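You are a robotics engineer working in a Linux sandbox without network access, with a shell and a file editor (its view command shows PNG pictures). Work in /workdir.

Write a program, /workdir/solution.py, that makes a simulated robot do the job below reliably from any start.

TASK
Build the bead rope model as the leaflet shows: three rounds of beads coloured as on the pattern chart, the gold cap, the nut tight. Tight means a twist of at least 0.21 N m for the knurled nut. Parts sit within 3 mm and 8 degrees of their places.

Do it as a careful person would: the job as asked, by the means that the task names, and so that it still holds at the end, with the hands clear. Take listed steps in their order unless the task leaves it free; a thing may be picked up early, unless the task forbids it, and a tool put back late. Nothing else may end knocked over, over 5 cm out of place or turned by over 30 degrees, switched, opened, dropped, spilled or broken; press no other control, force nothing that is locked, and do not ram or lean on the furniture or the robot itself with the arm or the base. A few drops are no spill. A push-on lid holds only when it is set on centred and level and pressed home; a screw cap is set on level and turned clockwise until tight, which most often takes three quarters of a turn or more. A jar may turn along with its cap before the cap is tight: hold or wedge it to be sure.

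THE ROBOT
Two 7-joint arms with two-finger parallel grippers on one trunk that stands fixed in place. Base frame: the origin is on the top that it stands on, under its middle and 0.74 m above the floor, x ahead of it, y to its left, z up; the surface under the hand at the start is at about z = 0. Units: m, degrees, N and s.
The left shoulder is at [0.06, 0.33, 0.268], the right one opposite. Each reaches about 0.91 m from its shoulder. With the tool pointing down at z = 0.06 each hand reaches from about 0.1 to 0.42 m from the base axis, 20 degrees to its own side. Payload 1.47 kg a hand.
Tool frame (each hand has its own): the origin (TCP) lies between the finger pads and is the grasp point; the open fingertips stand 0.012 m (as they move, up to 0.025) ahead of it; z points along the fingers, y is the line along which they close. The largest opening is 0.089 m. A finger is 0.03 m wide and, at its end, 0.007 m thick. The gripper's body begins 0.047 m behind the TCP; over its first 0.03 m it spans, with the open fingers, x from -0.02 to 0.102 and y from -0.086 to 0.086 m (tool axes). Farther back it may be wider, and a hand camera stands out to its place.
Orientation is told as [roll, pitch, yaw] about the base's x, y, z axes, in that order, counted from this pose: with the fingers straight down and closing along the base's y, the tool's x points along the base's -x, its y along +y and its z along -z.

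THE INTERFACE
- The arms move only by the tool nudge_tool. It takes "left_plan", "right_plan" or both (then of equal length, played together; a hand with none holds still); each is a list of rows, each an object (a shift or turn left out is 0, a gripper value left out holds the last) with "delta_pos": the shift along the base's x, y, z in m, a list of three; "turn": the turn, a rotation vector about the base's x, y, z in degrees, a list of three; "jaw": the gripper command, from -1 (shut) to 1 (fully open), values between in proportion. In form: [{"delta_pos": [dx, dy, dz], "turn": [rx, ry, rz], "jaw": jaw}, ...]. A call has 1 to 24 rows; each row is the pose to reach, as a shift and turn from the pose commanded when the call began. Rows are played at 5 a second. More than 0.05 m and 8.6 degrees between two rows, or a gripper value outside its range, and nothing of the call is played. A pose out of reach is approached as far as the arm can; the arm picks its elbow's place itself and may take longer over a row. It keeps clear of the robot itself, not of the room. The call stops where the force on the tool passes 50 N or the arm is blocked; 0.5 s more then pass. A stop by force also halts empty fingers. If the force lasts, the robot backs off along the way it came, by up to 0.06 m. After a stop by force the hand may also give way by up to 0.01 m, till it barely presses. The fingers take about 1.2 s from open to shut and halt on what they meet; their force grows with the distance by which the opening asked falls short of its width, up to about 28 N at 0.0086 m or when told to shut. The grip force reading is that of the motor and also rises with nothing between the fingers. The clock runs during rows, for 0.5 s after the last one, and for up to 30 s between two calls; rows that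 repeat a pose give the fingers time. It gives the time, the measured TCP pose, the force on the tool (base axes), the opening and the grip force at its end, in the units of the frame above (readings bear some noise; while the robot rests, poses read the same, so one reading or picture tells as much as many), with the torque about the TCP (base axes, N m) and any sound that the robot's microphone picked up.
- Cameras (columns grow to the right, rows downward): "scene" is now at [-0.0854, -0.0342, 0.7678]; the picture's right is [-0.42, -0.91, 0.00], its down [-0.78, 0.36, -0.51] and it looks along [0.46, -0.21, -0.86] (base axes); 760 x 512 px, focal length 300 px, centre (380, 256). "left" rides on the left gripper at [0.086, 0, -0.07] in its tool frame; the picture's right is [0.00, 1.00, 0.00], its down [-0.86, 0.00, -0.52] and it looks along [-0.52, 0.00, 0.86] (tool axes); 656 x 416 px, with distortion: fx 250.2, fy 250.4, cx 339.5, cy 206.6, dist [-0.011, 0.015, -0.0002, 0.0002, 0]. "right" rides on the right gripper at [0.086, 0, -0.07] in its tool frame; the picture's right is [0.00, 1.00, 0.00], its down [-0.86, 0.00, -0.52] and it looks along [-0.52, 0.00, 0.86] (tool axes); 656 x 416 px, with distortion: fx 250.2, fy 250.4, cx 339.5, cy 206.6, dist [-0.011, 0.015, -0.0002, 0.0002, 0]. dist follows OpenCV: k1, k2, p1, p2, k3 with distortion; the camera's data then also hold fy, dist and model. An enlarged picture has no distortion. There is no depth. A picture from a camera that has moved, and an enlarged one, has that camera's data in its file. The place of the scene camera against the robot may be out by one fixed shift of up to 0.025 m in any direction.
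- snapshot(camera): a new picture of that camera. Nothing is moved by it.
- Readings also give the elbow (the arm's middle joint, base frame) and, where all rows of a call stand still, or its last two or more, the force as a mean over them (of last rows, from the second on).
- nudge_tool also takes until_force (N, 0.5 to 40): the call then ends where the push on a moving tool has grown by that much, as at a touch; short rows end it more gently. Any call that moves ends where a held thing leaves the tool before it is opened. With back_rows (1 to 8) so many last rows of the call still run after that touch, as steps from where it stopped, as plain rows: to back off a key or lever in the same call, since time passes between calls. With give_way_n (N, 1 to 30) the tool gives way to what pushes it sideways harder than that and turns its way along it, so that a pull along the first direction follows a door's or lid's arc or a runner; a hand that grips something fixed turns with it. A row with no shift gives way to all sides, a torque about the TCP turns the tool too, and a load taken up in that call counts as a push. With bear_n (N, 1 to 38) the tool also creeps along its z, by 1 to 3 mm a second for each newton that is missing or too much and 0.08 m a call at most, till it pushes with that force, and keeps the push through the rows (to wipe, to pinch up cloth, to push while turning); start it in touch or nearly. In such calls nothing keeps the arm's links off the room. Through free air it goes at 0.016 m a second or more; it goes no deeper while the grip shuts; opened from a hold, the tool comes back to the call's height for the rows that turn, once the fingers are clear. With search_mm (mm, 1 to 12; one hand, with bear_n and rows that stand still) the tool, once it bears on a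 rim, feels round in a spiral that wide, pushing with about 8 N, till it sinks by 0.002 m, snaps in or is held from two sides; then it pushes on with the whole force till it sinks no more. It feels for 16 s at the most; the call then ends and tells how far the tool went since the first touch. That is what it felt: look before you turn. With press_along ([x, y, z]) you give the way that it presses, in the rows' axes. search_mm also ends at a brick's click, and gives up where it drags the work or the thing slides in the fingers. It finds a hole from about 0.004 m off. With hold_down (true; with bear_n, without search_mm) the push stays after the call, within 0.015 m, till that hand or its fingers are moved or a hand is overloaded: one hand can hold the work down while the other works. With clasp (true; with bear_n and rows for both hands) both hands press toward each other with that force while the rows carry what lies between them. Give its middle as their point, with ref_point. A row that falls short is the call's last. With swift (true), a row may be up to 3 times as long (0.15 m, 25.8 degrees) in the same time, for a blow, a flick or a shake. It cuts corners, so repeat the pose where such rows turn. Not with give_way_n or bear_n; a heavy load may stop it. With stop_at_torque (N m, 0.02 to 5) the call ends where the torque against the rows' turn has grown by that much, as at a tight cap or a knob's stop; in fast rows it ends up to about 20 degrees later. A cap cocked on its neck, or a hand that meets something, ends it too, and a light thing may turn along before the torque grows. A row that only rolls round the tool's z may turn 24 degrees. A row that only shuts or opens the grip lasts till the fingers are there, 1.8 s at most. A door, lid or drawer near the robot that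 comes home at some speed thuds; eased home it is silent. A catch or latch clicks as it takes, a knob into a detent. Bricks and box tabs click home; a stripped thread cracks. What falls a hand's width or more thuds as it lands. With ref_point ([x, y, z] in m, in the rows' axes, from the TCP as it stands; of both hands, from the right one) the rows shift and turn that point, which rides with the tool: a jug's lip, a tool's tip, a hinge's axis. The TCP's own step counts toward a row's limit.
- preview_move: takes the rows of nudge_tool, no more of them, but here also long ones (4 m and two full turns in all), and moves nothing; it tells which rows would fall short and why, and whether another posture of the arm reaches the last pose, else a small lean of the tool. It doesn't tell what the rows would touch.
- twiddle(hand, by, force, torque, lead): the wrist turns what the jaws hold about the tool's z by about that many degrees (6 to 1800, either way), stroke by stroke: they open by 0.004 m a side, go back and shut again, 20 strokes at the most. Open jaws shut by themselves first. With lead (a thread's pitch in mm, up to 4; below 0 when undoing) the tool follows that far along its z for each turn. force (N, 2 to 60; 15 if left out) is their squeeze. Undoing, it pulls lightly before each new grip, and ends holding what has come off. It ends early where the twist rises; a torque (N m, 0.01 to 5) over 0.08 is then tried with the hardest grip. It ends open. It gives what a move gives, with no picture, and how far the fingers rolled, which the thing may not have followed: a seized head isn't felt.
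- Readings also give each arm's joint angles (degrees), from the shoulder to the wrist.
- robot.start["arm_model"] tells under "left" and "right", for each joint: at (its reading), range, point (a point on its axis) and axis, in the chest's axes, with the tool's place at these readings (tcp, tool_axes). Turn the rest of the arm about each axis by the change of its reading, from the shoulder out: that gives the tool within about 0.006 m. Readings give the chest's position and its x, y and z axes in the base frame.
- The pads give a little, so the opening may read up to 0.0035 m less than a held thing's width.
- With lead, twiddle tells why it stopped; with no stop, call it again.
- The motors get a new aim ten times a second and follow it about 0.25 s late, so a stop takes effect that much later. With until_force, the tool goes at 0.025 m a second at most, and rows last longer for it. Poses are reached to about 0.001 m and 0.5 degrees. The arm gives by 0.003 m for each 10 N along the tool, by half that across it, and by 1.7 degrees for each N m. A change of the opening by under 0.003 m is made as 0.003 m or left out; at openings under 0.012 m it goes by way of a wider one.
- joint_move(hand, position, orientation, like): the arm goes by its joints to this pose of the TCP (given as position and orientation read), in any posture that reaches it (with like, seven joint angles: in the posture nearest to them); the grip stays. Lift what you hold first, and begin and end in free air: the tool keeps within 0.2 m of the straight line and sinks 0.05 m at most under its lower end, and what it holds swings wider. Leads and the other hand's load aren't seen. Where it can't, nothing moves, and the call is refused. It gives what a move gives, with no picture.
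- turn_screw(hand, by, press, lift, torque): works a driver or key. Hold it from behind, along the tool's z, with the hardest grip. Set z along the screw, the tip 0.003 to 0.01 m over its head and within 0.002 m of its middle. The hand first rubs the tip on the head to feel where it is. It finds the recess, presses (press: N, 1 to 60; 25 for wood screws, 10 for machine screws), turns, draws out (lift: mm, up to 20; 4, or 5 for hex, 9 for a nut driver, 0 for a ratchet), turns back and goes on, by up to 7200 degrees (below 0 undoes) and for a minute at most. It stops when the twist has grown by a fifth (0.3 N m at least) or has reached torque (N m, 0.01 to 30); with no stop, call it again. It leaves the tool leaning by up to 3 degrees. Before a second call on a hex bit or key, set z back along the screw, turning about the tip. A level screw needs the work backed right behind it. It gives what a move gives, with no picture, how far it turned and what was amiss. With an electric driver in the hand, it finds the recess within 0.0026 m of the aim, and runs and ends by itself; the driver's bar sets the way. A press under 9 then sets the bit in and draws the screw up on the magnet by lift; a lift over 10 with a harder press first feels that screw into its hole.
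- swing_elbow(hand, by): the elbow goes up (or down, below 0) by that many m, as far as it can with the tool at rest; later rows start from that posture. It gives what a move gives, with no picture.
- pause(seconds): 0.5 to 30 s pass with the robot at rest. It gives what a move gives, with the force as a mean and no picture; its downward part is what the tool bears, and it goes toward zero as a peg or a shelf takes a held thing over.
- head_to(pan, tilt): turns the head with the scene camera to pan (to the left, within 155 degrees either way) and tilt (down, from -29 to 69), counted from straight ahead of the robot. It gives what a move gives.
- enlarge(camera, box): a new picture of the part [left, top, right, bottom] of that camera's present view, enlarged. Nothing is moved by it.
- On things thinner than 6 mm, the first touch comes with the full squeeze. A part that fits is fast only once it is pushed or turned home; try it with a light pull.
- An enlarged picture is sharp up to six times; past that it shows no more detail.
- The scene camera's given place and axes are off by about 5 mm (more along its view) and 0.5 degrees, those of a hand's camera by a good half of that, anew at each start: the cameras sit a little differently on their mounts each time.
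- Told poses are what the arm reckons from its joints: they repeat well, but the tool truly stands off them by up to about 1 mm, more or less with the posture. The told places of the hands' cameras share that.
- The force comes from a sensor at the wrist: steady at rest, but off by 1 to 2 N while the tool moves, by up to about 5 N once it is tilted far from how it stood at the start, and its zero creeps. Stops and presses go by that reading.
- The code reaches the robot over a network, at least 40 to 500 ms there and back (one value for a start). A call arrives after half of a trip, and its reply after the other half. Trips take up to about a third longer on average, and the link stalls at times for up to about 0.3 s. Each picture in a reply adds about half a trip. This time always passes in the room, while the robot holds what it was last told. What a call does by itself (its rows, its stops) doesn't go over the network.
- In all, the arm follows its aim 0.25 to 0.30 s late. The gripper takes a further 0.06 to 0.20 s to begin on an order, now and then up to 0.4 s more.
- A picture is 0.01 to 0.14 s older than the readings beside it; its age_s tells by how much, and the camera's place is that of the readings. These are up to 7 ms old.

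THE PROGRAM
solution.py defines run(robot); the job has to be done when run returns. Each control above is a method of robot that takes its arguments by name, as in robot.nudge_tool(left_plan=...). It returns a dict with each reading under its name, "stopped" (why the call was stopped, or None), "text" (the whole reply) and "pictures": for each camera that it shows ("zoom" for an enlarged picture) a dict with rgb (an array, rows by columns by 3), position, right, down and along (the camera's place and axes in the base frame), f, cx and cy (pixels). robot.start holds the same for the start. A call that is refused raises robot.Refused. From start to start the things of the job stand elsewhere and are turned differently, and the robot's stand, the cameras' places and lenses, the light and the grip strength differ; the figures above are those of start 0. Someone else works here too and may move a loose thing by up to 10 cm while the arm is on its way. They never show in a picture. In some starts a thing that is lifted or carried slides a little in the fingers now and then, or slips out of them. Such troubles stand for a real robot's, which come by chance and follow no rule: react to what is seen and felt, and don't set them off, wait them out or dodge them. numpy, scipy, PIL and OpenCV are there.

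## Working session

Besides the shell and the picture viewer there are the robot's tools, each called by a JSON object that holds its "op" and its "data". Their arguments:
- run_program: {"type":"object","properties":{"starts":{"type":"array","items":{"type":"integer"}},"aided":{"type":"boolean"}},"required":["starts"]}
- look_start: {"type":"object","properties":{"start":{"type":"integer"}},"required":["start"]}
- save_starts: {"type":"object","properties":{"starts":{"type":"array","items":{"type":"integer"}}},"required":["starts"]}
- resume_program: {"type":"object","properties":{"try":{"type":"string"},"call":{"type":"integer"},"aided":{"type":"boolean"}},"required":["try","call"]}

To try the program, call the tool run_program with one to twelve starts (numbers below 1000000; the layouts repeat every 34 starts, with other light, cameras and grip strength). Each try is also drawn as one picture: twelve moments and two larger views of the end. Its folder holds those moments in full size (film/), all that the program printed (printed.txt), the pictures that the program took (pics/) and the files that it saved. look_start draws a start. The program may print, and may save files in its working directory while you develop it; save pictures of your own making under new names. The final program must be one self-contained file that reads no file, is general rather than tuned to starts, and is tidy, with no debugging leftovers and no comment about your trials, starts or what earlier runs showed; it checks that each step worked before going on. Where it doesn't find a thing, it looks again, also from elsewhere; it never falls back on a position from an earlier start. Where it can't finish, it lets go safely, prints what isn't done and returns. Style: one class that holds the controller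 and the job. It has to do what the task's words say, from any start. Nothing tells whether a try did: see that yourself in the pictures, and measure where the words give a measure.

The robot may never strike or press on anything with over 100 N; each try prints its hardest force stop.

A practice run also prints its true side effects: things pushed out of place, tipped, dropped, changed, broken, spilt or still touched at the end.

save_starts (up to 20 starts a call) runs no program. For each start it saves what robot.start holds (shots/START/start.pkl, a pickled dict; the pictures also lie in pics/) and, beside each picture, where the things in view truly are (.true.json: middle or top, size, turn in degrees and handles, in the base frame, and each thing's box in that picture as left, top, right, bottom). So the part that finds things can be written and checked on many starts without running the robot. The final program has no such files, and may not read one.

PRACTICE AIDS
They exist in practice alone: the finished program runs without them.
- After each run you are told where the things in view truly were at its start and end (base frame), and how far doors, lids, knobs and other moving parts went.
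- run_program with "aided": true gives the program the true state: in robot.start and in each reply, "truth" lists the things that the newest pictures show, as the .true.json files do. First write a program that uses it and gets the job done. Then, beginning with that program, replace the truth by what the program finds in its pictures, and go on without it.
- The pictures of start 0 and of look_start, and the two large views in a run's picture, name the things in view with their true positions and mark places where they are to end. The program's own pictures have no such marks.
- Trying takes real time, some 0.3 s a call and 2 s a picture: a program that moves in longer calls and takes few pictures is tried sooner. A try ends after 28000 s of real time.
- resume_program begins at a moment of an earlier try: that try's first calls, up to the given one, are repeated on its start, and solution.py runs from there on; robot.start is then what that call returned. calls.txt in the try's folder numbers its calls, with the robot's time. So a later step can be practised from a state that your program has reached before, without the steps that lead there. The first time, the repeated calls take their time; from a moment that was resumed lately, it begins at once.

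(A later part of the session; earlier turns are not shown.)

```bash
cd /workdir; ls; ls runs | tail -20; wc -l parts/*; cat mk.sh; cat parts/00_head.py
```

```text
ba.pkl
ba.py
ba2.py
e5.npy
ld.py
lib.py
m1.py
m2.py
m3.py
m4.py
m5.py
m6.py
m7.py
mk.sh
mkres.py
mont.py
nl.py
nl2.py
off.py
parts
pics
runs
sh.py
shots
solution.py
start0
survey.pkl
t1.py
t10.py
t11.py
t1b.py
t2.py
t3.py
t4.py
t5.py
t6.py
t7.py
t8.py
t9.py
tr.py
v
010_start8
011_start13
011_start17
011_start3
012_start13
013_start13
014_start13
015_start13
016_start13
017_start13
018_start0
018_start13
018_start19
018_start3
018_start4
018_start8
019_start0
019_start13
019_start4
019_start8
   79 parts/00_head.py
  238 parts/10_motion.py
  296 parts/20_vision.py
  220 parts/25_fit.py
  180 parts/30_map.py
  374 parts/40_job.py
   53 parts/90_dev.py
   30 parts/91_run.py
   27 parts/92_ba.py
 1497 total
#!/bin/bash
cd /workdir
if [ "$1" = final ]; then cat parts/[0-8]*.py > solution.py; else cat parts/[0-8]*.py parts/90_dev.py parts/${1:-91_run.py} > solution.py; fi
python3 -m pyflakes solution.py 2>/dev/null; python3 -c "import ast;ast.parse(open('solution.py').read())"; wc -l solution.py
"""Builds the bead rope model: three rounds of beads as on the chart, the gold cap and the nut.

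The right hand does the work and is guided by its own camera. A pose is [x, y, z, yaw, pitch] of
the TCP (m, degrees); a positive pitch raises the hand's camera side.
"""
from itertools import product
from types import SimpleNamespace

import cv2
import numpy as np
from scipy.optimize import least_squares, minimize
from scipy.spatial import ConvexHull
from scipy.spatial.transform import Rotation

UP = np.array([0.0, 0.0, 1.0])
FINGERS_DOWN = np.diag([-1.0, 1.0, -1.0])

# The arms. A twist is the hand's yaw counted from its bearing as seen from the shoulder.
TWISTS = np.arange(20.0, 331.0, 10.0)
SHOULDER_HEIGHT, WRIST_BACK, WRIST_RANGE, UPRIGHT_ARM = 0.268, 0.247, (0.215, 0.70), 0.46
LEFT_PARKED = np.array([0.27, 0.17, 0.55, 20.0, 0.0])
LOOKOUTS = [(0.42, -0.27, 0.36), (0.28, -0.12, 0.36), (0.45, -0.48, 0.36)]
TRAVEL_HEIGHTS = (0.19, 0.24, 0.30, 0.36)
HOVER = np.array([0, 0, 0.06, 0, 0])
SPARE_OPENING = 0.015

# The stand: a wooden disc with six pins round a rod. Shapes are solids of revolution, as (radius, height) pairs.
STAND_SHAPE = [(0.0677, 0.012), (0.0677, 0.02), (0.057, 0.028)]
STAND_RADIUS, STAND_FLOOR = 0.068, 0.026
PIN_RING, PIN_RADIUS, PIN_TOP = 0.033, 0.0025, 0.102
ROD_RADIUS, ROD_TOP = 0.003, 0.135
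CAP_SEAT = 0.092
NUT_GRIP, NUT_PRESS, TIGHTENING_TORQUE = 0.148, 8, 0.26

# The parts. A part's middle lies on its axis, at the height `middle` over its foot; it is gripped there, where it is
# `width` wide, with the fingertips `depth` lower. Its rings are the circles that show as edges on its top.
BEAD = SimpleNamespace(radius=0.0144, height=0.022, middle=0.011, width=0.0288, depth=0.0065,
                       shape=[(0.0144 - 0.0042 * abs(t) ** 2.7, 0.011 * (t + 1)) for t in np.linspace(-1, 1, 11)],
                       rings=[(0.0102, 0.0222), (0.0049, 0.0222)])
CAP = SimpleNamespace(radius=0.0405, height=0.035, middle=0.029, width=0.022, depth=0.006,
                      shape=[(0.0403, 0.001), (0.0405, 0.007), (0.038, 0.0158)],
                      rings=[(0.0379, 0.0158), (0.01, 0.0351), (0.0038, 0.0351)])
NUT = SimpleNamespace(radius=0.0153, height=0.026, middle=0.011, width=0.0306, depth=0.007,
                      shape=[(0.01, 0), (0.01465, 0.005), (0.015, 0.0161), (0.012, 0.0236), (0.006, 0.0258)], rings=[])
COLOURS = ("pink", "yellow", "teal")
PARTS = dict(dict.fromkeys(COLOURS, BEAD), cap=CAP, nut=NUT)
HUES = {"pink": (-45, 0), "yellow": (31, 68), "teal": (160, 205), "wood": (8, 30)}
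BLOB_HEIGHT = 0.012

# The two leaning boards. Marks are (across, up, half width, half height, brightness) of their drawings.
BOARD_LEAN, BOARD_HEIGHT, BOARD_DEPTH = np.radians(60), 0.30, 0.2
CHART_DOTS = np.array([[(0.0275 + 0.0303 * np.cos(k * np.pi / 3), 0.0536 + 0.0923 * row + 0.0303 * np.sin(k * np.pi / 3))
                        for k in range(6)] for row in range(3)])
BOARDS = {
    "chart": (0.17, [(u, v, 0.014, 0.014, 0.25) for u, v in CHART_DOTS.reshape(-1, 2)]
              + [(-0.055, v, 0.008, 0.015, 0.4) for v in CHART_DOTS[:, 0, 1] + 0.012]),
    "leaflet": (0.42, [(-0.153, 0.183, 0.043, 0.031, 0.15), (-0.051, 0.19, 0.043, 0.037, 0.4),
                       (0.052, 0.195, 0.04, 0.042, 0.4), (0.153, 0.197, 0.038, 0.044, 0.4),
                       (-0.152, 0.062, 0.036, 0.045, 0.4), (-0.051, 0.074, 0.018, 0.018, 0.15),
                       (-0.051, 0.015, 0.045, 0.03, 0.5), (0.052, 0.066, 0.044, 0.046, 0.15),
                       (0.154, 0.071, 0.046, 0.046, 0.15)]),
}


class BeadRope:
    """The controller and the job."""

    def __init__(self, robot):
        self.robot, self.state = robot, dict(robot.start)
        self.arm = robot.start["arm_model"]["right"]
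        self.shoulders = {hand: np.array(robot.start["arm_model"][hand]["point"][0][:2]) for hand in ("left", "right")}
        self.lenses = {hand: self.lens_of(robot.start["pictures"][hand], hand) for hand in ("left", "right")}
        self.mount = {hand: np.zeros(6) for hand in ("left", "right")}
        self.white, self.calibrated, self.stand_sure = {}, False, False
        self.boards, self.stand, self.things, self.visited = {}, None, [], []
        self.plan, self.filled = None, [0] * 6
        self.capped, self.nut_on, self.tight = False, False, False
        self.held, self.failed_grips = None, []
```

```bash
cd /workdir; cat parts/10_motion.py
```

```text
    # ------------------------------------------------------------------ moving

    def order(self, control, **arguments):
        reply = getattr(self.robot, control)(**arguments)
        self.state.update(reply)
        return reply

    def tool(self, hand="right"):
        """The measured place and axes of a hand's TCP."""
        turn = Rotation.from_euler("xyz", self.state[hand + "_orientation"], degrees=True)
        return np.array(self.state[hand + "_position"], float), turn.as_matrix() @ FINGERS_DOWN

    def pose(self, hand="right"):
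        _, pitch, yaw = self.state[hand + "_orientation"]
        return np.array([*self.state[hand + "_position"], yaw, pitch])

    def width(self, hand="right"):
        return self.state[hand + "_gripper_width"]

    @staticmethod
    def unit(degrees):
        angle = np.radians(degrees)
        return np.stack([np.cos(angle), np.sin(angle), np.zeros_like(angle)], -1)

    @staticmethod
    def axes_of(poses):
        return Rotation.from_euler("yz", np.asarray(poses)[..., [4, 3]], degrees=True).as_matrix() @ FINGERS_DOWN

    @staticmethod
    def raised(pose, height):
        return np.array([pose[0], pose[1], height, pose[3], pose[4]])

    @staticmethod
    def fingertip(width):
        """How far the fingertips stand ahead of the TCP at this opening."""
        return np.sqrt(0.055 ** 2 - (width / 2 - 0.009) ** 2) - 0.0299

    def bearing(self, place, hand="right"):
        dx, dy = np.moveaxis(np.asarray(place)[..., :2] - self.shoulders[hand], -1, 0)
        return np.degrees(np.arctan2(dy, dx))

    def polar_radius(self, place, hand="right"):
        return np.linalg.norm(place[..., :2] - self.shoulders[hand], axis=-1)

    def polar(self, pose, hand="right"):
        """A pose as bearing, radius, height, twist and pitch about the shoulder."""
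        bearing = self.bearing(pose, hand)
        return np.array([bearing, self.polar_radius(pose, hand), pose[2], (pose[3] - bearing) % 360, pose[4]])

    def from_polar(self, polar, hand="right"):
        bearing, radius, height, twist, pitch = polar
        return np.array([*(self.shoulders[hand] + radius * self.unit(bearing)[:2]), height, bearing + twist, pitch])

    def workable(self, poses):
        """Those of the poses that have the wrist within its range."""
        wrists = poses[:, :3] - WRIST_BACK * self.axes_of(poses)[:, :, 2]
        radius, twist = self.polar_radius(wrists), (poses[:, 3] - self.bearing(poses)) % 360
        return poses[(radius > WRIST_RANGE[0]) & (np.hypot(radius, wrists[:, 2] - SHOULDER_HEIGHT) < WRIST_RANGE[1])
                     & (twist > TWISTS[0] - 5) & (twist < TWISTS[-1] + 5)]

    def drawn_in(self, pose):
        """The pose, moved along its bearing to where the hand can swing and turn freely."""
        polar = self.polar(pose)
        polar[1] = np.clip(polar[1], 0.27, np.sqrt(WRIST_RANGE[1] ** 2 - (pose[2] + WRIST_BACK - SHOULDER_HEIGHT) ** 2) - 0.02)
        return self.from_polar(polar)

    def path(self, ways, hand="right", step=0.04, turn=8.0):
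        """Poses from the present one through the given ones, on arcs about the shoulder and within the wrist's range."""
        poses, start = [], self.polar(self.pose(hand), hand)
        for way in ways:
            end = self.polar(way, hand)
            bearing, radius, height, twist, pitch = end - start
            length = np.linalg.norm([np.radians(bearing) * max(start[1], end[1]), radius, height])
            count = int(np.ceil(max(length / step, np.hypot(bearing + twist, pitch) / turn, 1)))
            poses += [self.from_polar(polar, hand) for polar in np.linspace(start, end, count + 1)[1:]]
            start = end
        return np.array(poses)

    def rows(self, poses, hand="right", opening=None):
        place, axes = self.tool(hand)
        turns = Rotation.from_matrix(self.axes_of(poses) @ axes.T).as_rotvec(degrees=True)
        jaw = {} if opening is None else {"jaw": self.jaw(opening)}
        return [{"delta_pos": (pose[:3] - place).tolist(), "turn": turn.tolist(), **jaw} for pose, turn in zip(poses, turns)]

    @staticmethod
    def jaw(opening):
        return float(np.clip(opening / 0.0445 - 1, -1, 1))

    def go(self, *ways, hand="right", opening=None, step=0.04, **options):
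        """Moves through the poses; gives the reason why it was stopped, or None."""
        poses = self.path(ways, hand, step)
        for part in np.array_split(poses, int(np.ceil(len(poses) / 22))):
            stopped = self.order("nudge_tool", **{hand + "_plan": self.rows(part, hand, opening)}, **options)["stopped"]
            if stopped:
                return stopped
        return None

    def arm_points(self, angles):
        """The TCP and a point on each of the tool's axes, at these joint angles of the right arm."""
        points = self.arm["tcp"] + 0.2 * np.vstack([np.zeros(3), self.arm["tool_axes"]])
        for point, axis, change in list(zip(self.arm["point"], self.arm["axis"], angles - np.array(self.arm["at"])))[::-1]:
            points = point + Rotation.from_rotvec(np.multiply(axis, change), degrees=True).apply(points - point)
        return points

    def right_posture(self):
        """With the tool at rest, turns the upper arm back till the elbow is over the line from shoulder to hand."""
        angles = np.array(self.state["right_joint angles"], float)
        place, orientation, wanted = self.state["right_position"], self.state["right_orientation"], self.arm_points(angles)
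        if abs(angles[2]) < 18:
            return
        for third in np.linspace(angles[2], 0, int(abs(angles[2]) / 22) + 2)[1:]:
            others = least_squares(lambda rest: (self.arm_points(np.insert(rest, 2, third)) - wanted).ravel(), np.delete(angles, 2))
            angles = np.insert(others.x, 2, third)
            low, high = np.transpose(self.arm["range"])
            if others.cost > 1e-6 or (angles < low).any() or (angles > high).any():
                return
            try:
                self.order("joint_move", hand="right", position=place, orientation=orientation, like=angles.tolist())
            except self.robot.Refused:
                return

    def settle(self, pose):
        """Goes to a pose close by, exactly."""
        for _ in range(4):
            stopped = self.go(pose, pose, step=0.01)
            if stopped or np.linalg.norm(self.pose()[:2] - pose[:2]) < 0.00035:
                return stopped
        return None

    def set_opening(self, opening, hand="right"):
        self.order("nudge_tool", **{hand + "_plan": [{"jaw": self.jaw(opening)}] * 2})

    def in_reach(self, ways, hand="right"):
        poses = self.path(ways, hand, step=0.15, turn=35)
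        return "every row is in reach" in self.robot.preview_move(**{hand + "_plan": self.rows(poses, hand)})["text"]

    # ------------------------------------------------------------------ keeping clear

    @classmethod
    def solid(cls, shape, count=60):
        """Points on the circles of a solid of revolution."""
        circle = cls.unit(np.arange(count) * 360 / count)
        return np.concatenate([radius * circle + height * UP for radius, height in shape])

    @staticmethod
    def balls(points, radius):
        points = np.reshape(points, (-1, 3))
        return np.column_stack([points, np.full(len(points), radius)])

    def pin_foot(self, pin):
        """Where a pin stands on the desk's plane; no pin means the centre rod."""
        middle = self.stand * [1, 1, 0]
        return middle if pin is None else middle + PIN_RING * self.unit(self.stand[2] + 60.0 * pin)

    def bead_seat(self, pin, level):
        return self.pin_foot(pin) + UP * (STAND_FLOOR + (level + 0.5) * BEAD.height)

    def stand_balls(self):
        """Balls (x, y, z, radius) that cover the stand and what is on it."""
        middle = self.pin_foot(None)
        balls = [self.balls(middle + self.solid([(0.056, 0.016)], 24), 0.014)]
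        for pin, top, radius in [(pin, PIN_TOP, PIN_RADIUS) for pin in range(6)] + [(None, ROD_TOP, ROD_RADIUS)]:
            balls.append(self.balls(self.pin_foot(pin) + np.arange(top - radius, STAND_FLOOR, -0.004)[:, None] * UP, radius))
        balls.append(self.balls([self.bead_seat(pin, level) for pin in range(6) for level in range(self.filled[pin])],
                                BEAD.radius))
        if self.capped:
            balls.append(self.balls(middle + self.solid([(CAP.radius - 0.008, 0.102)], 18), 0.009))
        return np.vstack(balls)

    def room_balls(self):
        """Balls that cover the boards, the robot's columns and a fence round the part of the desk known to be free."""
        balls = [self.balls(np.append(foot, 0) + np.arange(0, 0.3, 0.03)[:, None] * UP, radius)
                 for foot, radius in ((self.shoulders["right"], 0.062), (np.zeros(2), 0.05))]
        known = [self.shoulders["right"], np.zeros(2)] + [thing.place[:2] for thing in self.things] + self.visited
        if self.stand is not None:
            known += list(self.stand_points()[:, :2])
        for name, pose in self.boards.items():
            half = BOARDS[name][0] / 2
            spots = np.stack(np.meshgrid(np.linspace(-half, half, int(half / 0.01)), np.linspace(0, BOARD_HEIGHT, 16)), -1)
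            face = self.board_points(pose, spots.reshape(-1, 2)).reshape(16, -1, 3)
            behind = face[::2, [0, -1], None] + np.linspace(0, 1, 8)[:, None] * self.unit(pose[2] + 90) * (
                BOARD_DEPTH * (1 - np.linspace(0, 0.75, 8)))[:, None, None, None]
            balls += [self.balls(face, 0.008), self.balls(behind, 0.008)]
            known += list(self.board_corners(name)[:, :2])
        corners = (np.array(known)[:, None] + 0.125 * self.unit(np.arange(0, 360, 15.0))[:, :2]).reshape(-1, 2)
        corners = corners[ConvexHull(corners).vertices]
        fence = np.concatenate([np.linspace(a, b, int(np.linalg.norm(b - a) / 0.03) + 1, endpoint=False)
                                for a, b in zip(corners, np.roll(corners, -1, 0))])
        balls += [self.balls(np.column_stack([fence, np.full(len(fence), z)]), 0.04) for z in np.arange(0.02, 0.45, 0.06)]
        return np.vstack(balls)

    def obstacles(self, but=None):
        balls = [self.room_balls()] + ([] if self.stand is None else [self.stand_balls()])
        for thing in self.things:
            foot = thing.place * [1, 1, 0]
            if thing.kind == "cap":
                balls.append(self.balls(foot + self.solid([(CAP.radius - 0.007, 0.007)], 18), 0.008))
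            if thing is not but:
                balls.append(self.balls(foot + UP * PARTS[thing.kind].middle, PARTS[thing.kind].width / 2 + 0.001))
        return np.vstack(balls)

    def clearance(self, poses, opening, balls, load=False):
        """For each pose, the least distance between the hand and the balls."""
        face, tip = opening / 2, self.fingertip(opening)
        boxes = [(-0.016, 0.016, face, face + 0.008 + 0.41 * back, tip - back - 0.005, tip - back)
                 for back in np.arange(0, 0.04, 0.005)]
        boxes += [(-0.019, 0.019, 0.01, face + 0.022, tip - 0.05, tip - 0.04), (-0.02, 0.02, 0.01, face + 0.042, -0.09, tip - 0.05),
                  (-0.02, 0.02, -0.05, 0.05, -0.077, -0.047), (-0.04, 0.04, -0.055, 0.055, -0.17, -0.077),
                  (-0.046, 0.046, -0.046, 0.046, -0.3, -0.17), (0.0, 0.11, -0.02, 0.02, -0.13, -0.055)]
        if load:
            radius = PARTS[self.held.kind].radius
            x, _, z = self.held.middle
            boxes.append((x - radius, x + radius, -radius, radius, z, z + PARTS[self.held.kind].middle))
        low, high = np.array(boxes)[:, ::2], np.array(boxes)[:, 1::2]
        gaps = []
        for pose in poses:
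            axes = self.axes_of(pose)
            local = (balls[:, :3] - pose[:3]) @ axes
            near = (np.hypot(local[:, 0], local[:, 1]) < 0.14 + balls[:, 3]) & (local[:, 2] < 0.08 + balls[:, 3])
            local = local[near, None]
            local[..., 1] = np.abs(local[..., 1])
            outside = np.linalg.norm(np.maximum(np.maximum(low - local, local - high), 0), axis=2)
            gaps.append((outside - balls[near, 3:]).min(initial=0.025))
        return np.array(gaps)

    def route(self, goal, opening):
        """Two raised poses that lead to the goal over everything on the desk, as low as is safe; None if there are none."""
        def gates(pose, height):
            polar = self.polar(self.drawn_in(self.raised(pose, max(height, pose[2]))))
            return [self.from_polar(polar - [aside, 0, 0, 0, 0]) for aside in ((0, 15, 30) if polar[0] > 55 else (0, 5))]

        start, balls, load = self.pose(), self.obstacles(), self.held is not None
        needed = min(0.012, self.clearance(np.array([start, goal]), opening, balls, load).min() - 0.003)
        for height in TRAVEL_HEIGHTS:
            for ways in product(gates(start, height), gates(goal, height)):
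                if self.clearance(self.path([*ways, goal], step=0.02), opening, balls, load).min() > needed:
                    return ways
        return None
```

```bash
cd /workdir; cat parts/40_job.py
```

```text
    # ------------------------------------------------------------------ taking a part

    @staticmethod
    def must(condition, trouble):
        if not condition:
            raise RuntimeError(trouble)

    def has_lost(self):
        return self.held is not None and self.width() < PARTS[self.held.kind].width - 0.009

    def move(self, *ways, **options):
        """A move that has to end where it was sent, with whatever the hand holds."""
        stopped = self.go(*ways, **options)
        self.must(not self.has_lost(), "a part slipped out of the fingers")
        self.must(not stopped, f"the hand was stopped on its way: {stopped}")
        miss = self.pose() - ways[-1]
        self.must(np.linalg.norm(miss[:3]) < 0.008 and np.abs((miss[3:] + 180) % 360 - 180).max() < 5, "the arm fell short")

    def follow(self, ways, **options):
        """Goes along a route, with the elbow set right at each of its raised poses."""
        self.must(ways is not None, "no free way was found")
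        for way in ways:
            self.move(way, **options)
            self.right_posture()

    def travel(self, goal):
        self.follow(self.route(goal, self.width()))
        self.move(goal)

    def grip_poses(self, thing, offset, pitch):
        """The poses at this pitch that have a part between the fingertips, offset along the tool's x."""
        part, yaws = PARTS[thing.kind], self.bearing(thing.place) + TWISTS
        height, depth = part.middle, part.depth
        if thing.axis[2] < 0.5:
            yaws = np.degrees(np.arctan2(thing.axis[1], thing.axis[0])) + np.array([0, 180] if thing.kind in COLOURS else [180])
            height, pitch = part.radius, pitch / 2 - 15
        if pitch:
            offset, depth = -0.005 * np.sign(pitch), min(depth, 0.005)
        poses = np.zeros((len(yaws), 5))
        poses[:, 3], poses[:, 4] = yaws, pitch
        axes = self.axes_of(poses)
        poses[:, :3] = np.append(thing.place[:2], height) - axes @ [offset, 0, self.fingertip(part.width) - depth]
        return self.workable(poses)

    def plan_grip(self, things, offset, twist):
        """The one of these things that is easiest to take, with the grip's pose and the way there; None if there is none."""
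        for pitches in ((0,), (-10, 10), (-20, 20), (-30, 30), (40,)):
            options = []
            for thing in things:
                poses = np.vstack([self.grip_poses(thing, offset, pitch) for pitch in pitches])
                gaps = self.clearance(poses, PARTS[thing.kind].width + SPARE_OPENING, self.obstacles(but=thing))
                options += [(abs(self.polar(pose)[3] - twist) / 100 + 5 * np.linalg.norm(pose[:2] - self.stand[:2])
                             - 1000 * min(gap, 0.012), thing, pose) for pose, gap in zip(poses, gaps) if gap > 0.003]
            tried = list(self.failed_grips)
            for _, thing, pose in sorted(options, key=lambda option: option[0]):
                if any((np.abs(pose - other) < [0.02, 0.02, 0.02, 25, 1]).all() for other in tried):
                    continue
                tried.append(pose)
                ways = self.route(pose + HOVER, PARTS[thing.kind].width + SPARE_OPENING)
                if ways is not None:
                    return thing, pose, ways
        return None

    def take(self, kind, offset, twist):
        """Tries once to pick up a part of this kind; a part that isn't as expected is only noted."""
        part = PARTS[kind]
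        opening = part.width + SPARE_OPENING
        plan = self.plan_grip(self.of_kind(kind), offset, twist)
        if plan is None:
            self.failed_grips = []
            raise RuntimeError(f"no {kind} part was found within reach")
        thing, pose, ways = plan
        planned, axis = thing.place, thing.axis

        def unchanged():
            self.notice()
            return (any(other is thing for other in self.things) and np.linalg.norm(thing.place - planned) < 0.004 + 0.3 * part.radius
                    and self.clearance([pose], opening, self.obstacles(but=thing))[0] > 0)

        self.follow(ways, opening=opening)
        if not unchanged():
            return
        self.failed_grips.append(pose)
        if not self.in_reach([pose + HOVER, pose]):
            return
        self.move(pose + HOVER)
        if not unchanged():
            self.failed_grips.pop()
            return
        fit = self.fit_resting(self.look_closely(thing.place + self.solid([(part.radius + 0.025, 0)], 12)), thing)
        if fit is None:
            self.forget(thing)
            return
        thing.place, thing.axis = np.append(fit.middle[:2], BLOB_HEIGHT), fit.axis
        if (fit.axis @ axis if kind == "nut" else abs(fit.axis @ axis)) < 0.98:
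            return
        pose = pose + np.append(thing.place - planned, [0, 0])
        self.move(pose + HOVER / 2)
        self.go(pose, step=0.004, until_force=6)
        if self.pose()[2] < pose[2] + 0.003:
            self.set_opening(part.width - 0.012)
        if abs(self.width() - part.width) > 0.004:
            self.set_opening(opening)
            self.move(pose + HOVER)
            return
        place, axes = self.tool()
        axis = fit.axis @ axes
        self.held = SimpleNamespace(kind=kind, middle=(fit.middle - place) @ axes * [1, 0, 1],
                                    axis=axis * (np.sign(axis[0]) if abs(fit.axis[2]) < 0.5 else 1))
        self.forget(thing)
        self.failed_grips = []
        self.move(pose + HOVER)

    # ------------------------------------------------------------------ a part in the hand

    def held_points(self, tool, margin):
        """Points round the held part, in the base frame."""
        part, (place, axes) = PARTS[self.held.kind], tool
        turn = Rotation.align_vectors([self.held.axis], [UP])[0]
        points = self.solid(part.shape + part.rings, 16) - part.middle * UP
        points *= 1 + margin / np.linalg.norm(points, axis=1, keepdims=True)
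        return place + (self.held.middle + turn.apply(points)) @ axes.T

    @staticmethod
    def upright_pitch(held):
        return np.degrees(np.arctan2(held.axis[0], -held.axis[2]))

    def held_pose(self, held, foot, yaw, pitch=None):
        """The pose at this yaw that has the held part upright with its foot at this place."""
        pose = np.array([0, 0, 0, yaw, self.upright_pitch(held) if pitch is None else pitch])
        pose[:3] = foot + PARTS[held.kind].middle * UP - self.axes_of(pose) @ held.middle
        return pose

    def held_foot(self):
        place, axes = self.tool()
        return place + axes @ (self.held.middle - PARTS[self.held.kind].middle * self.held.axis)

    def let_go(self, spare):
        self.set_opening(self.width() + spare)
        self.held = None

    def plan_rest(self):
        """A pose that stands the held part on a free spot of the desk."""
        part, balls, pitch = PARTS[self.held.kind], self.obstacles(), self.upright_pitch(self.held)
        spots = self.pin_foot(None) + self.solid([(radius, 0) for radius in np.arange(0.13, 0.3, 0.02)], 40)
        sides = ConvexHull(self.visited + [self.stand[:2]]).equations
        spots = spots[(spots[:, :2] @ sides[:, :2].T + sides[:, 2]).max(1) < 0.02]
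        room = (np.linalg.norm(spots[:, None] + BLOB_HEIGHT * UP - balls[:, :3], axis=2) - balls[:, 3]).min(1) - part.radius
        spots = spots[np.argsort(np.abs(self.polar_radius(spots) - 0.45) / 10 - np.minimum(room, 0.05))[:12]]
        for less in (0, 10, 20, 28):
            tilt = np.sign(pitch) * max(abs(pitch) - less, 0)
            if not -32 < tilt < 65:
                continue
            poses = self.workable(np.array([self.held_pose(self.held, spot, self.bearing(spot) + twist, tilt)
                                            for spot in spots for twist in TWISTS[1::3]]))
            gaps = self.clearance(poses, part.width + SPARE_OPENING, balls, load=True)
            costs = np.abs([self.polar(pose)[3] - 180 for pose in poses]) / 1e5 - gaps
            for k in np.argsort(costs)[:8]:
                if gaps[k] > 0.005 and self.route(poses[k] + HOVER, self.width()) is not None:
                    return poses[k]
        raise RuntimeError("no free spot was found to put a part down")

    def put_down(self):
        """Stands the held part on the desk, to be gripped anew."""
        pose = self.plan_rest()
        self.travel(pose + HOVER)
        self.move(pose + HOVER / 2)
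        self.go(pose - 0.1 * HOVER, step=0.003, until_force=3)
        place, axes = self.tool()
        place = np.append((place + axes @ self.held.middle)[:2], BLOB_HEIGHT)
        self.things.append(SimpleNamespace(kind=self.held.kind, place=place, axis=UP))
        self.let_go(SPARE_OPENING)
        self.move(self.pose() + HOVER)

    # ------------------------------------------------------------------ putting a part on the stand

    def deepest(self, held, pin, yaw):
        """How low the foot of a held bead can go along its pin at this yaw, with the fingers clear of the other pins."""
        heights = np.arange(PIN_TOP + 0.005, PIN_TOP - 0.0201, -0.001)
        poses = self.held_pose(held, self.pin_foot(pin), yaw) + heights[:, None] * [0, 0, 1, 0, 0]
        gaps = self.clearance(poses, BEAD.width + 0.004, np.vstack([self.stand_balls(), self.room_balls()]))
        return heights[max(np.cumprod(gaps > 0.001).sum() - 1, 0)]

    def plan_seat(self, held, pin):
        """The yaw at which a bead can be lowered farthest along its pin."""
        inward = self.stand[2] + 60.0 * pin + 180
        yaws = inward + np.concatenate([np.arange(-30, 31, 5.0), np.arange(150, 211, 5.0)])
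        yaws = self.workable(np.array([self.held_pose(held, self.pin_foot(pin), yaw) for yaw in yaws]))[:, 3]
        self.must(len(yaws), "a pin is out of reach")
        return min(yaws, key=lambda yaw: max(self.deepest(held, pin, yaw), PIN_TOP - 0.015)
                   + 1e-5 * abs(yaw - inward) + 1e-4 * abs((yaw - inward + 90) % 180 - 90))

    def line_up(self, pin, yaw):
        """Brings the held part just over a pin, by eye; tells whether that worked."""
        top = ROD_TOP if pin is None else PIN_TOP
        self.travel(self.held_pose(self.held, self.pin_foot(pin) + (ROD_TOP + 0.025) * UP, yaw))
        for _ in range(5):
            view = self.look_closely(np.vstack([self.stand_points(), self.held_points(self.tool(), 0.008)]))
            self.must(not self.has_lost(), "a part slipped out of the fingers")
            held = self.fit_held(view)
            self.held = held or self.held
            stand = self.fit_stand(view, self.stand, turn=3)
            self.stand_sure = stand is not None
            if stand is None:
                return False
            self.stand = stand
            if held is None or abs(self.upright_pitch(held)) > 13 or abs(held.axis[1]) > 0.1:
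                self.put_down()
                return False
            pose = self.held_pose(held, self.pin_foot(pin) + (top + 0.005) * UP, yaw)
            close = (np.abs(pose - self.pose())[:3] < [0.003, 0.003, 0.006]).all()
            if pose[2] < self.pose()[2] - 0.01:
                self.move(self.raised(pose, self.pose()[2]))
                self.move(pose, step=0.005, until_force=6)
            self.settle(pose)
            if close:
                return True
        return False

    def lower(self, pin, yaw, height, force):
        """Lowers the held part along a pin till its foot is at this height or it is stopped; gives the height reached."""
        self.go(self.held_pose(self.held, self.pin_foot(pin) + height * UP, yaw), step=0.003, until_force=force)
        return self.held_foot()[2]

    def seen_at(self, kind, middle, view):
        """Tells whether a part of this kind shows in the view, upright with its middle at this place."""
        fit = self.fit_part(view, kind, middle, UP, np.eye(3)[[0, 1, 2, 0, 1]], [0.001, 0.001, 0.001, 2, 2], (6, 3, 2))
        return fit.share > 0.6 and np.linalg.norm(fit.middle - middle) < 0.004 and fit.axis[2] > np.cos(np.radians(7))

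    def confirm(self, test):
        """Looks at the stand from where the hand is, then from other sides, till a view passes the test."""
        twist = self.polar(self.pose())[3]
        for turn in (0, 60, 120):
            view = (self.above_stand(twist + turn * np.sign(175 - twist)) if turn else self.look_closely(self.stand_points()))
            stand = self.fit_stand(view, self.stand, turn=3)
            self.stand = self.stand if stand is None else stand
            if test(view):
                return True
        return False

    def thread_bead(self, pin):
        """Tries once to put the held bead on its pin."""
        yaw = self.plan_seat(self.held, pin)
        if not self.line_up(pin, yaw):
            return
        goal = min(self.deepest(self.held, pin, yaw), PIN_TOP - 0.006)
        entered = self.lower(pin, yaw, goal, 4) < PIN_TOP - 0.004
        if entered or self.has_lost():
            self.let_go(0.005)
        self.move(self.raised(self.pose(), 0.18), step=0.02)
        level = self.filled[pin]
        if self.held is None and self.confirm(lambda view: self.seen_at(self.plan[level][pin], self.bead_seat(pin, level), view)
                                              and self.colour_match(view, pin, level) > 0.3):
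            self.filled[pin] += 1

    def put_cap(self):
        """Tries once to put the held cap on the centre rod."""
        yaw = self.bearing(self.stand) + 90
        if not self.line_up(None, yaw):
            return
        if self.lower(None, yaw, CAP_SEAT - 0.004, 4) < CAP_SEAT + 0.004 or self.has_lost():
            self.let_go(0.01)
        self.move(self.raised(self.pose(), 0.19), step=0.02)
        if self.held is None:
            self.capped = True
            self.capped = self.confirm(lambda view: self.seen_at("cap", self.pin_foot(None) + (CAP_SEAT + CAP.middle) * UP, view))

    def turn_nut(self, degrees, rest):
        """Turns the gripped nut clockwise about the rod, pressing on it so that the stand keeps still; gives the twist felt.

        The hand yields to sideways forces; rest is the reading with nothing in the hand.
        """
        rod = (self.pin_foot(None) - self.tool()[0]) * [1, 1, 0]
        shift = 0.00012 * np.subtract(self.state["right_wrist_force"], rest["right_wrist_force"]) * [1, 1, 0]
        rows = [{"turn": [0, 0, -angle], "delta_pos": shift.tolist()} for angle in range(5, degrees + 1, 5)]
        reply = self.order("nudge_tool", right_plan=rows, ref_point=rod.tolist(), bear_n=NUT_PRESS)
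        self.must(not reply["stopped"], f"the hand was stopped while turning the nut: {reply['stopped']}")
        return reply["right_ft_torque"][2] - rest["right_ft_torque"][2]

    def put_nut(self):
        """Tries once to set the held nut on the rod and to start it on the thread."""
        yaw = self.bearing(self.stand) + 270
        if not self.line_up(None, yaw):
            return
        rest = dict(self.state)
        if self.lower(None, yaw, CAP_SEAT + CAP.height - 0.003, 4) < ROD_TOP - 0.0015 and not self.has_lost():
            self.turn_nut(90, rest)
            self.let_go(0.008)
            self.nut_on = True
        else:
            self.move(self.raised(self.pose(), 0.19), step=0.02)

    def grip_nut(self, height, twist):
        """Takes a new grip on the nut, centred on the rod; gives the reading from just before."""
        self.set_opening(NUT.width + 0.008)
        self.must(not self.settle(np.array([*self.stand[:2], height, self.bearing(self.stand) + twist, 0])), "the hand was stopped at the nut")
        rest = self.order("pause", seconds=0.5)
        self.set_opening(NUT.width - 0.012)
        self.must(abs(self.width() - NUT.width) < 0.004, "the nut isn't on the rod")
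        return rest

    def tighten_nut(self):
        """Runs the nut down, then turns it on in short steps till it takes the tightening torque."""
        for height in (0.005, 0.001, 0):
            self.grip_nut(NUT_GRIP + height, 180)
            reply = self.order("twiddle", hand="right", by=1800, force=15, torque=0.07, lead=1)
            if "rose" in reply["text"] or reply["stopped"]:
                break
        for _ in range(2):
            rest, twists = self.grip_nut(NUT_GRIP, TWISTS[-1] - 5), []
            while len(twists) < 12 and self.pose()[2] > NUT_GRIP - 0.004:
                twists.append(self.turn_nut(25, rest))
                if sum(twist >= TIGHTENING_TORQUE for twist in twists) >= 3:
                    self.tight = True
                    break
            if self.tight:
                break
        self.set_opening(NUT.width + 0.012)
        self.move(self.raised(self.pose(), 0.2), step=0.02)
        self.confirm(lambda view: self.seen_at("nut", self.pin_foot(None) + (CAP_SEAT + CAP.height + NUT.middle) * UP, view))

    # ------------------------------------------------------------------ the job

    def fetch(self, kind, pin):
        offset, twist = 0.0, 180.0
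        if pin is not None:
            depth = self.fingertip(BEAD.width) - BEAD.depth
            yaw = self.plan_seat(SimpleNamespace(kind=kind, middle=np.array([-0.002, 0, depth]), axis=-UP), pin)
            offset, twist = 0.005 * np.sign(self.unit(yaw) @ (self.pin_foot(pin) - self.pin_foot(None))), (yaw - self.bearing(self.stand)) % 360
        self.take(kind, offset, twist)
        if self.held is not None and abs(self.upright_pitch(self.held)) > 13:
            self.put_down()

    def recover(self):
        """Gets the hand clear after a mishap and looks at what lies under it."""
        if self.has_lost():
            self.let_go(0.03)
        self.go(self.raised(self.pose(), max(self.pose()[2], TRAVEL_HEIGHTS[0])), step=0.02)
        self.notice()
        if abs(self.state["right_joint angles"][2]) > 60:
            self.travel(self.from_polar([0, UPRIGHT_ARM, TRAVEL_HEIGHTS[-1], self.polar(self.pose())[3], 0]))

    def add(self, kind, pin, put_on, done):
        """Fetches a part and puts it on, trying again till it is seen to be done."""
        for _ in range(16):
            try:
                if not self.stand_sure:
                    self.measure_stand()
                if self.held is None:
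                    if not self.all_known():
                        self.look_round()
                    self.fetch(kind, pin)
                if self.held is not None:
                    put_on()
            except (RuntimeError, self.robot.Refused) as trouble:
                print(f"Trying the {kind} part again: {trouble}")
                self.recover()
            if done():
                return
        raise RuntimeError(f"a {kind} part couldn't be put on")

    def build(self):
        self.survey()
        for level in range(3):
            for pin in (0, 2, 4, 1, 3, 5):
                self.add(self.plan[level][pin], pin, lambda: self.thread_bead(pin), lambda: self.filled[pin] > level)
        self.add("cap", None, self.put_cap, lambda: self.capped)
        self.add("nut", None, self.put_nut, lambda: self.nut_on)
        self.tighten_nut()


def run(robot):
    BeadRope(robot).build()
```

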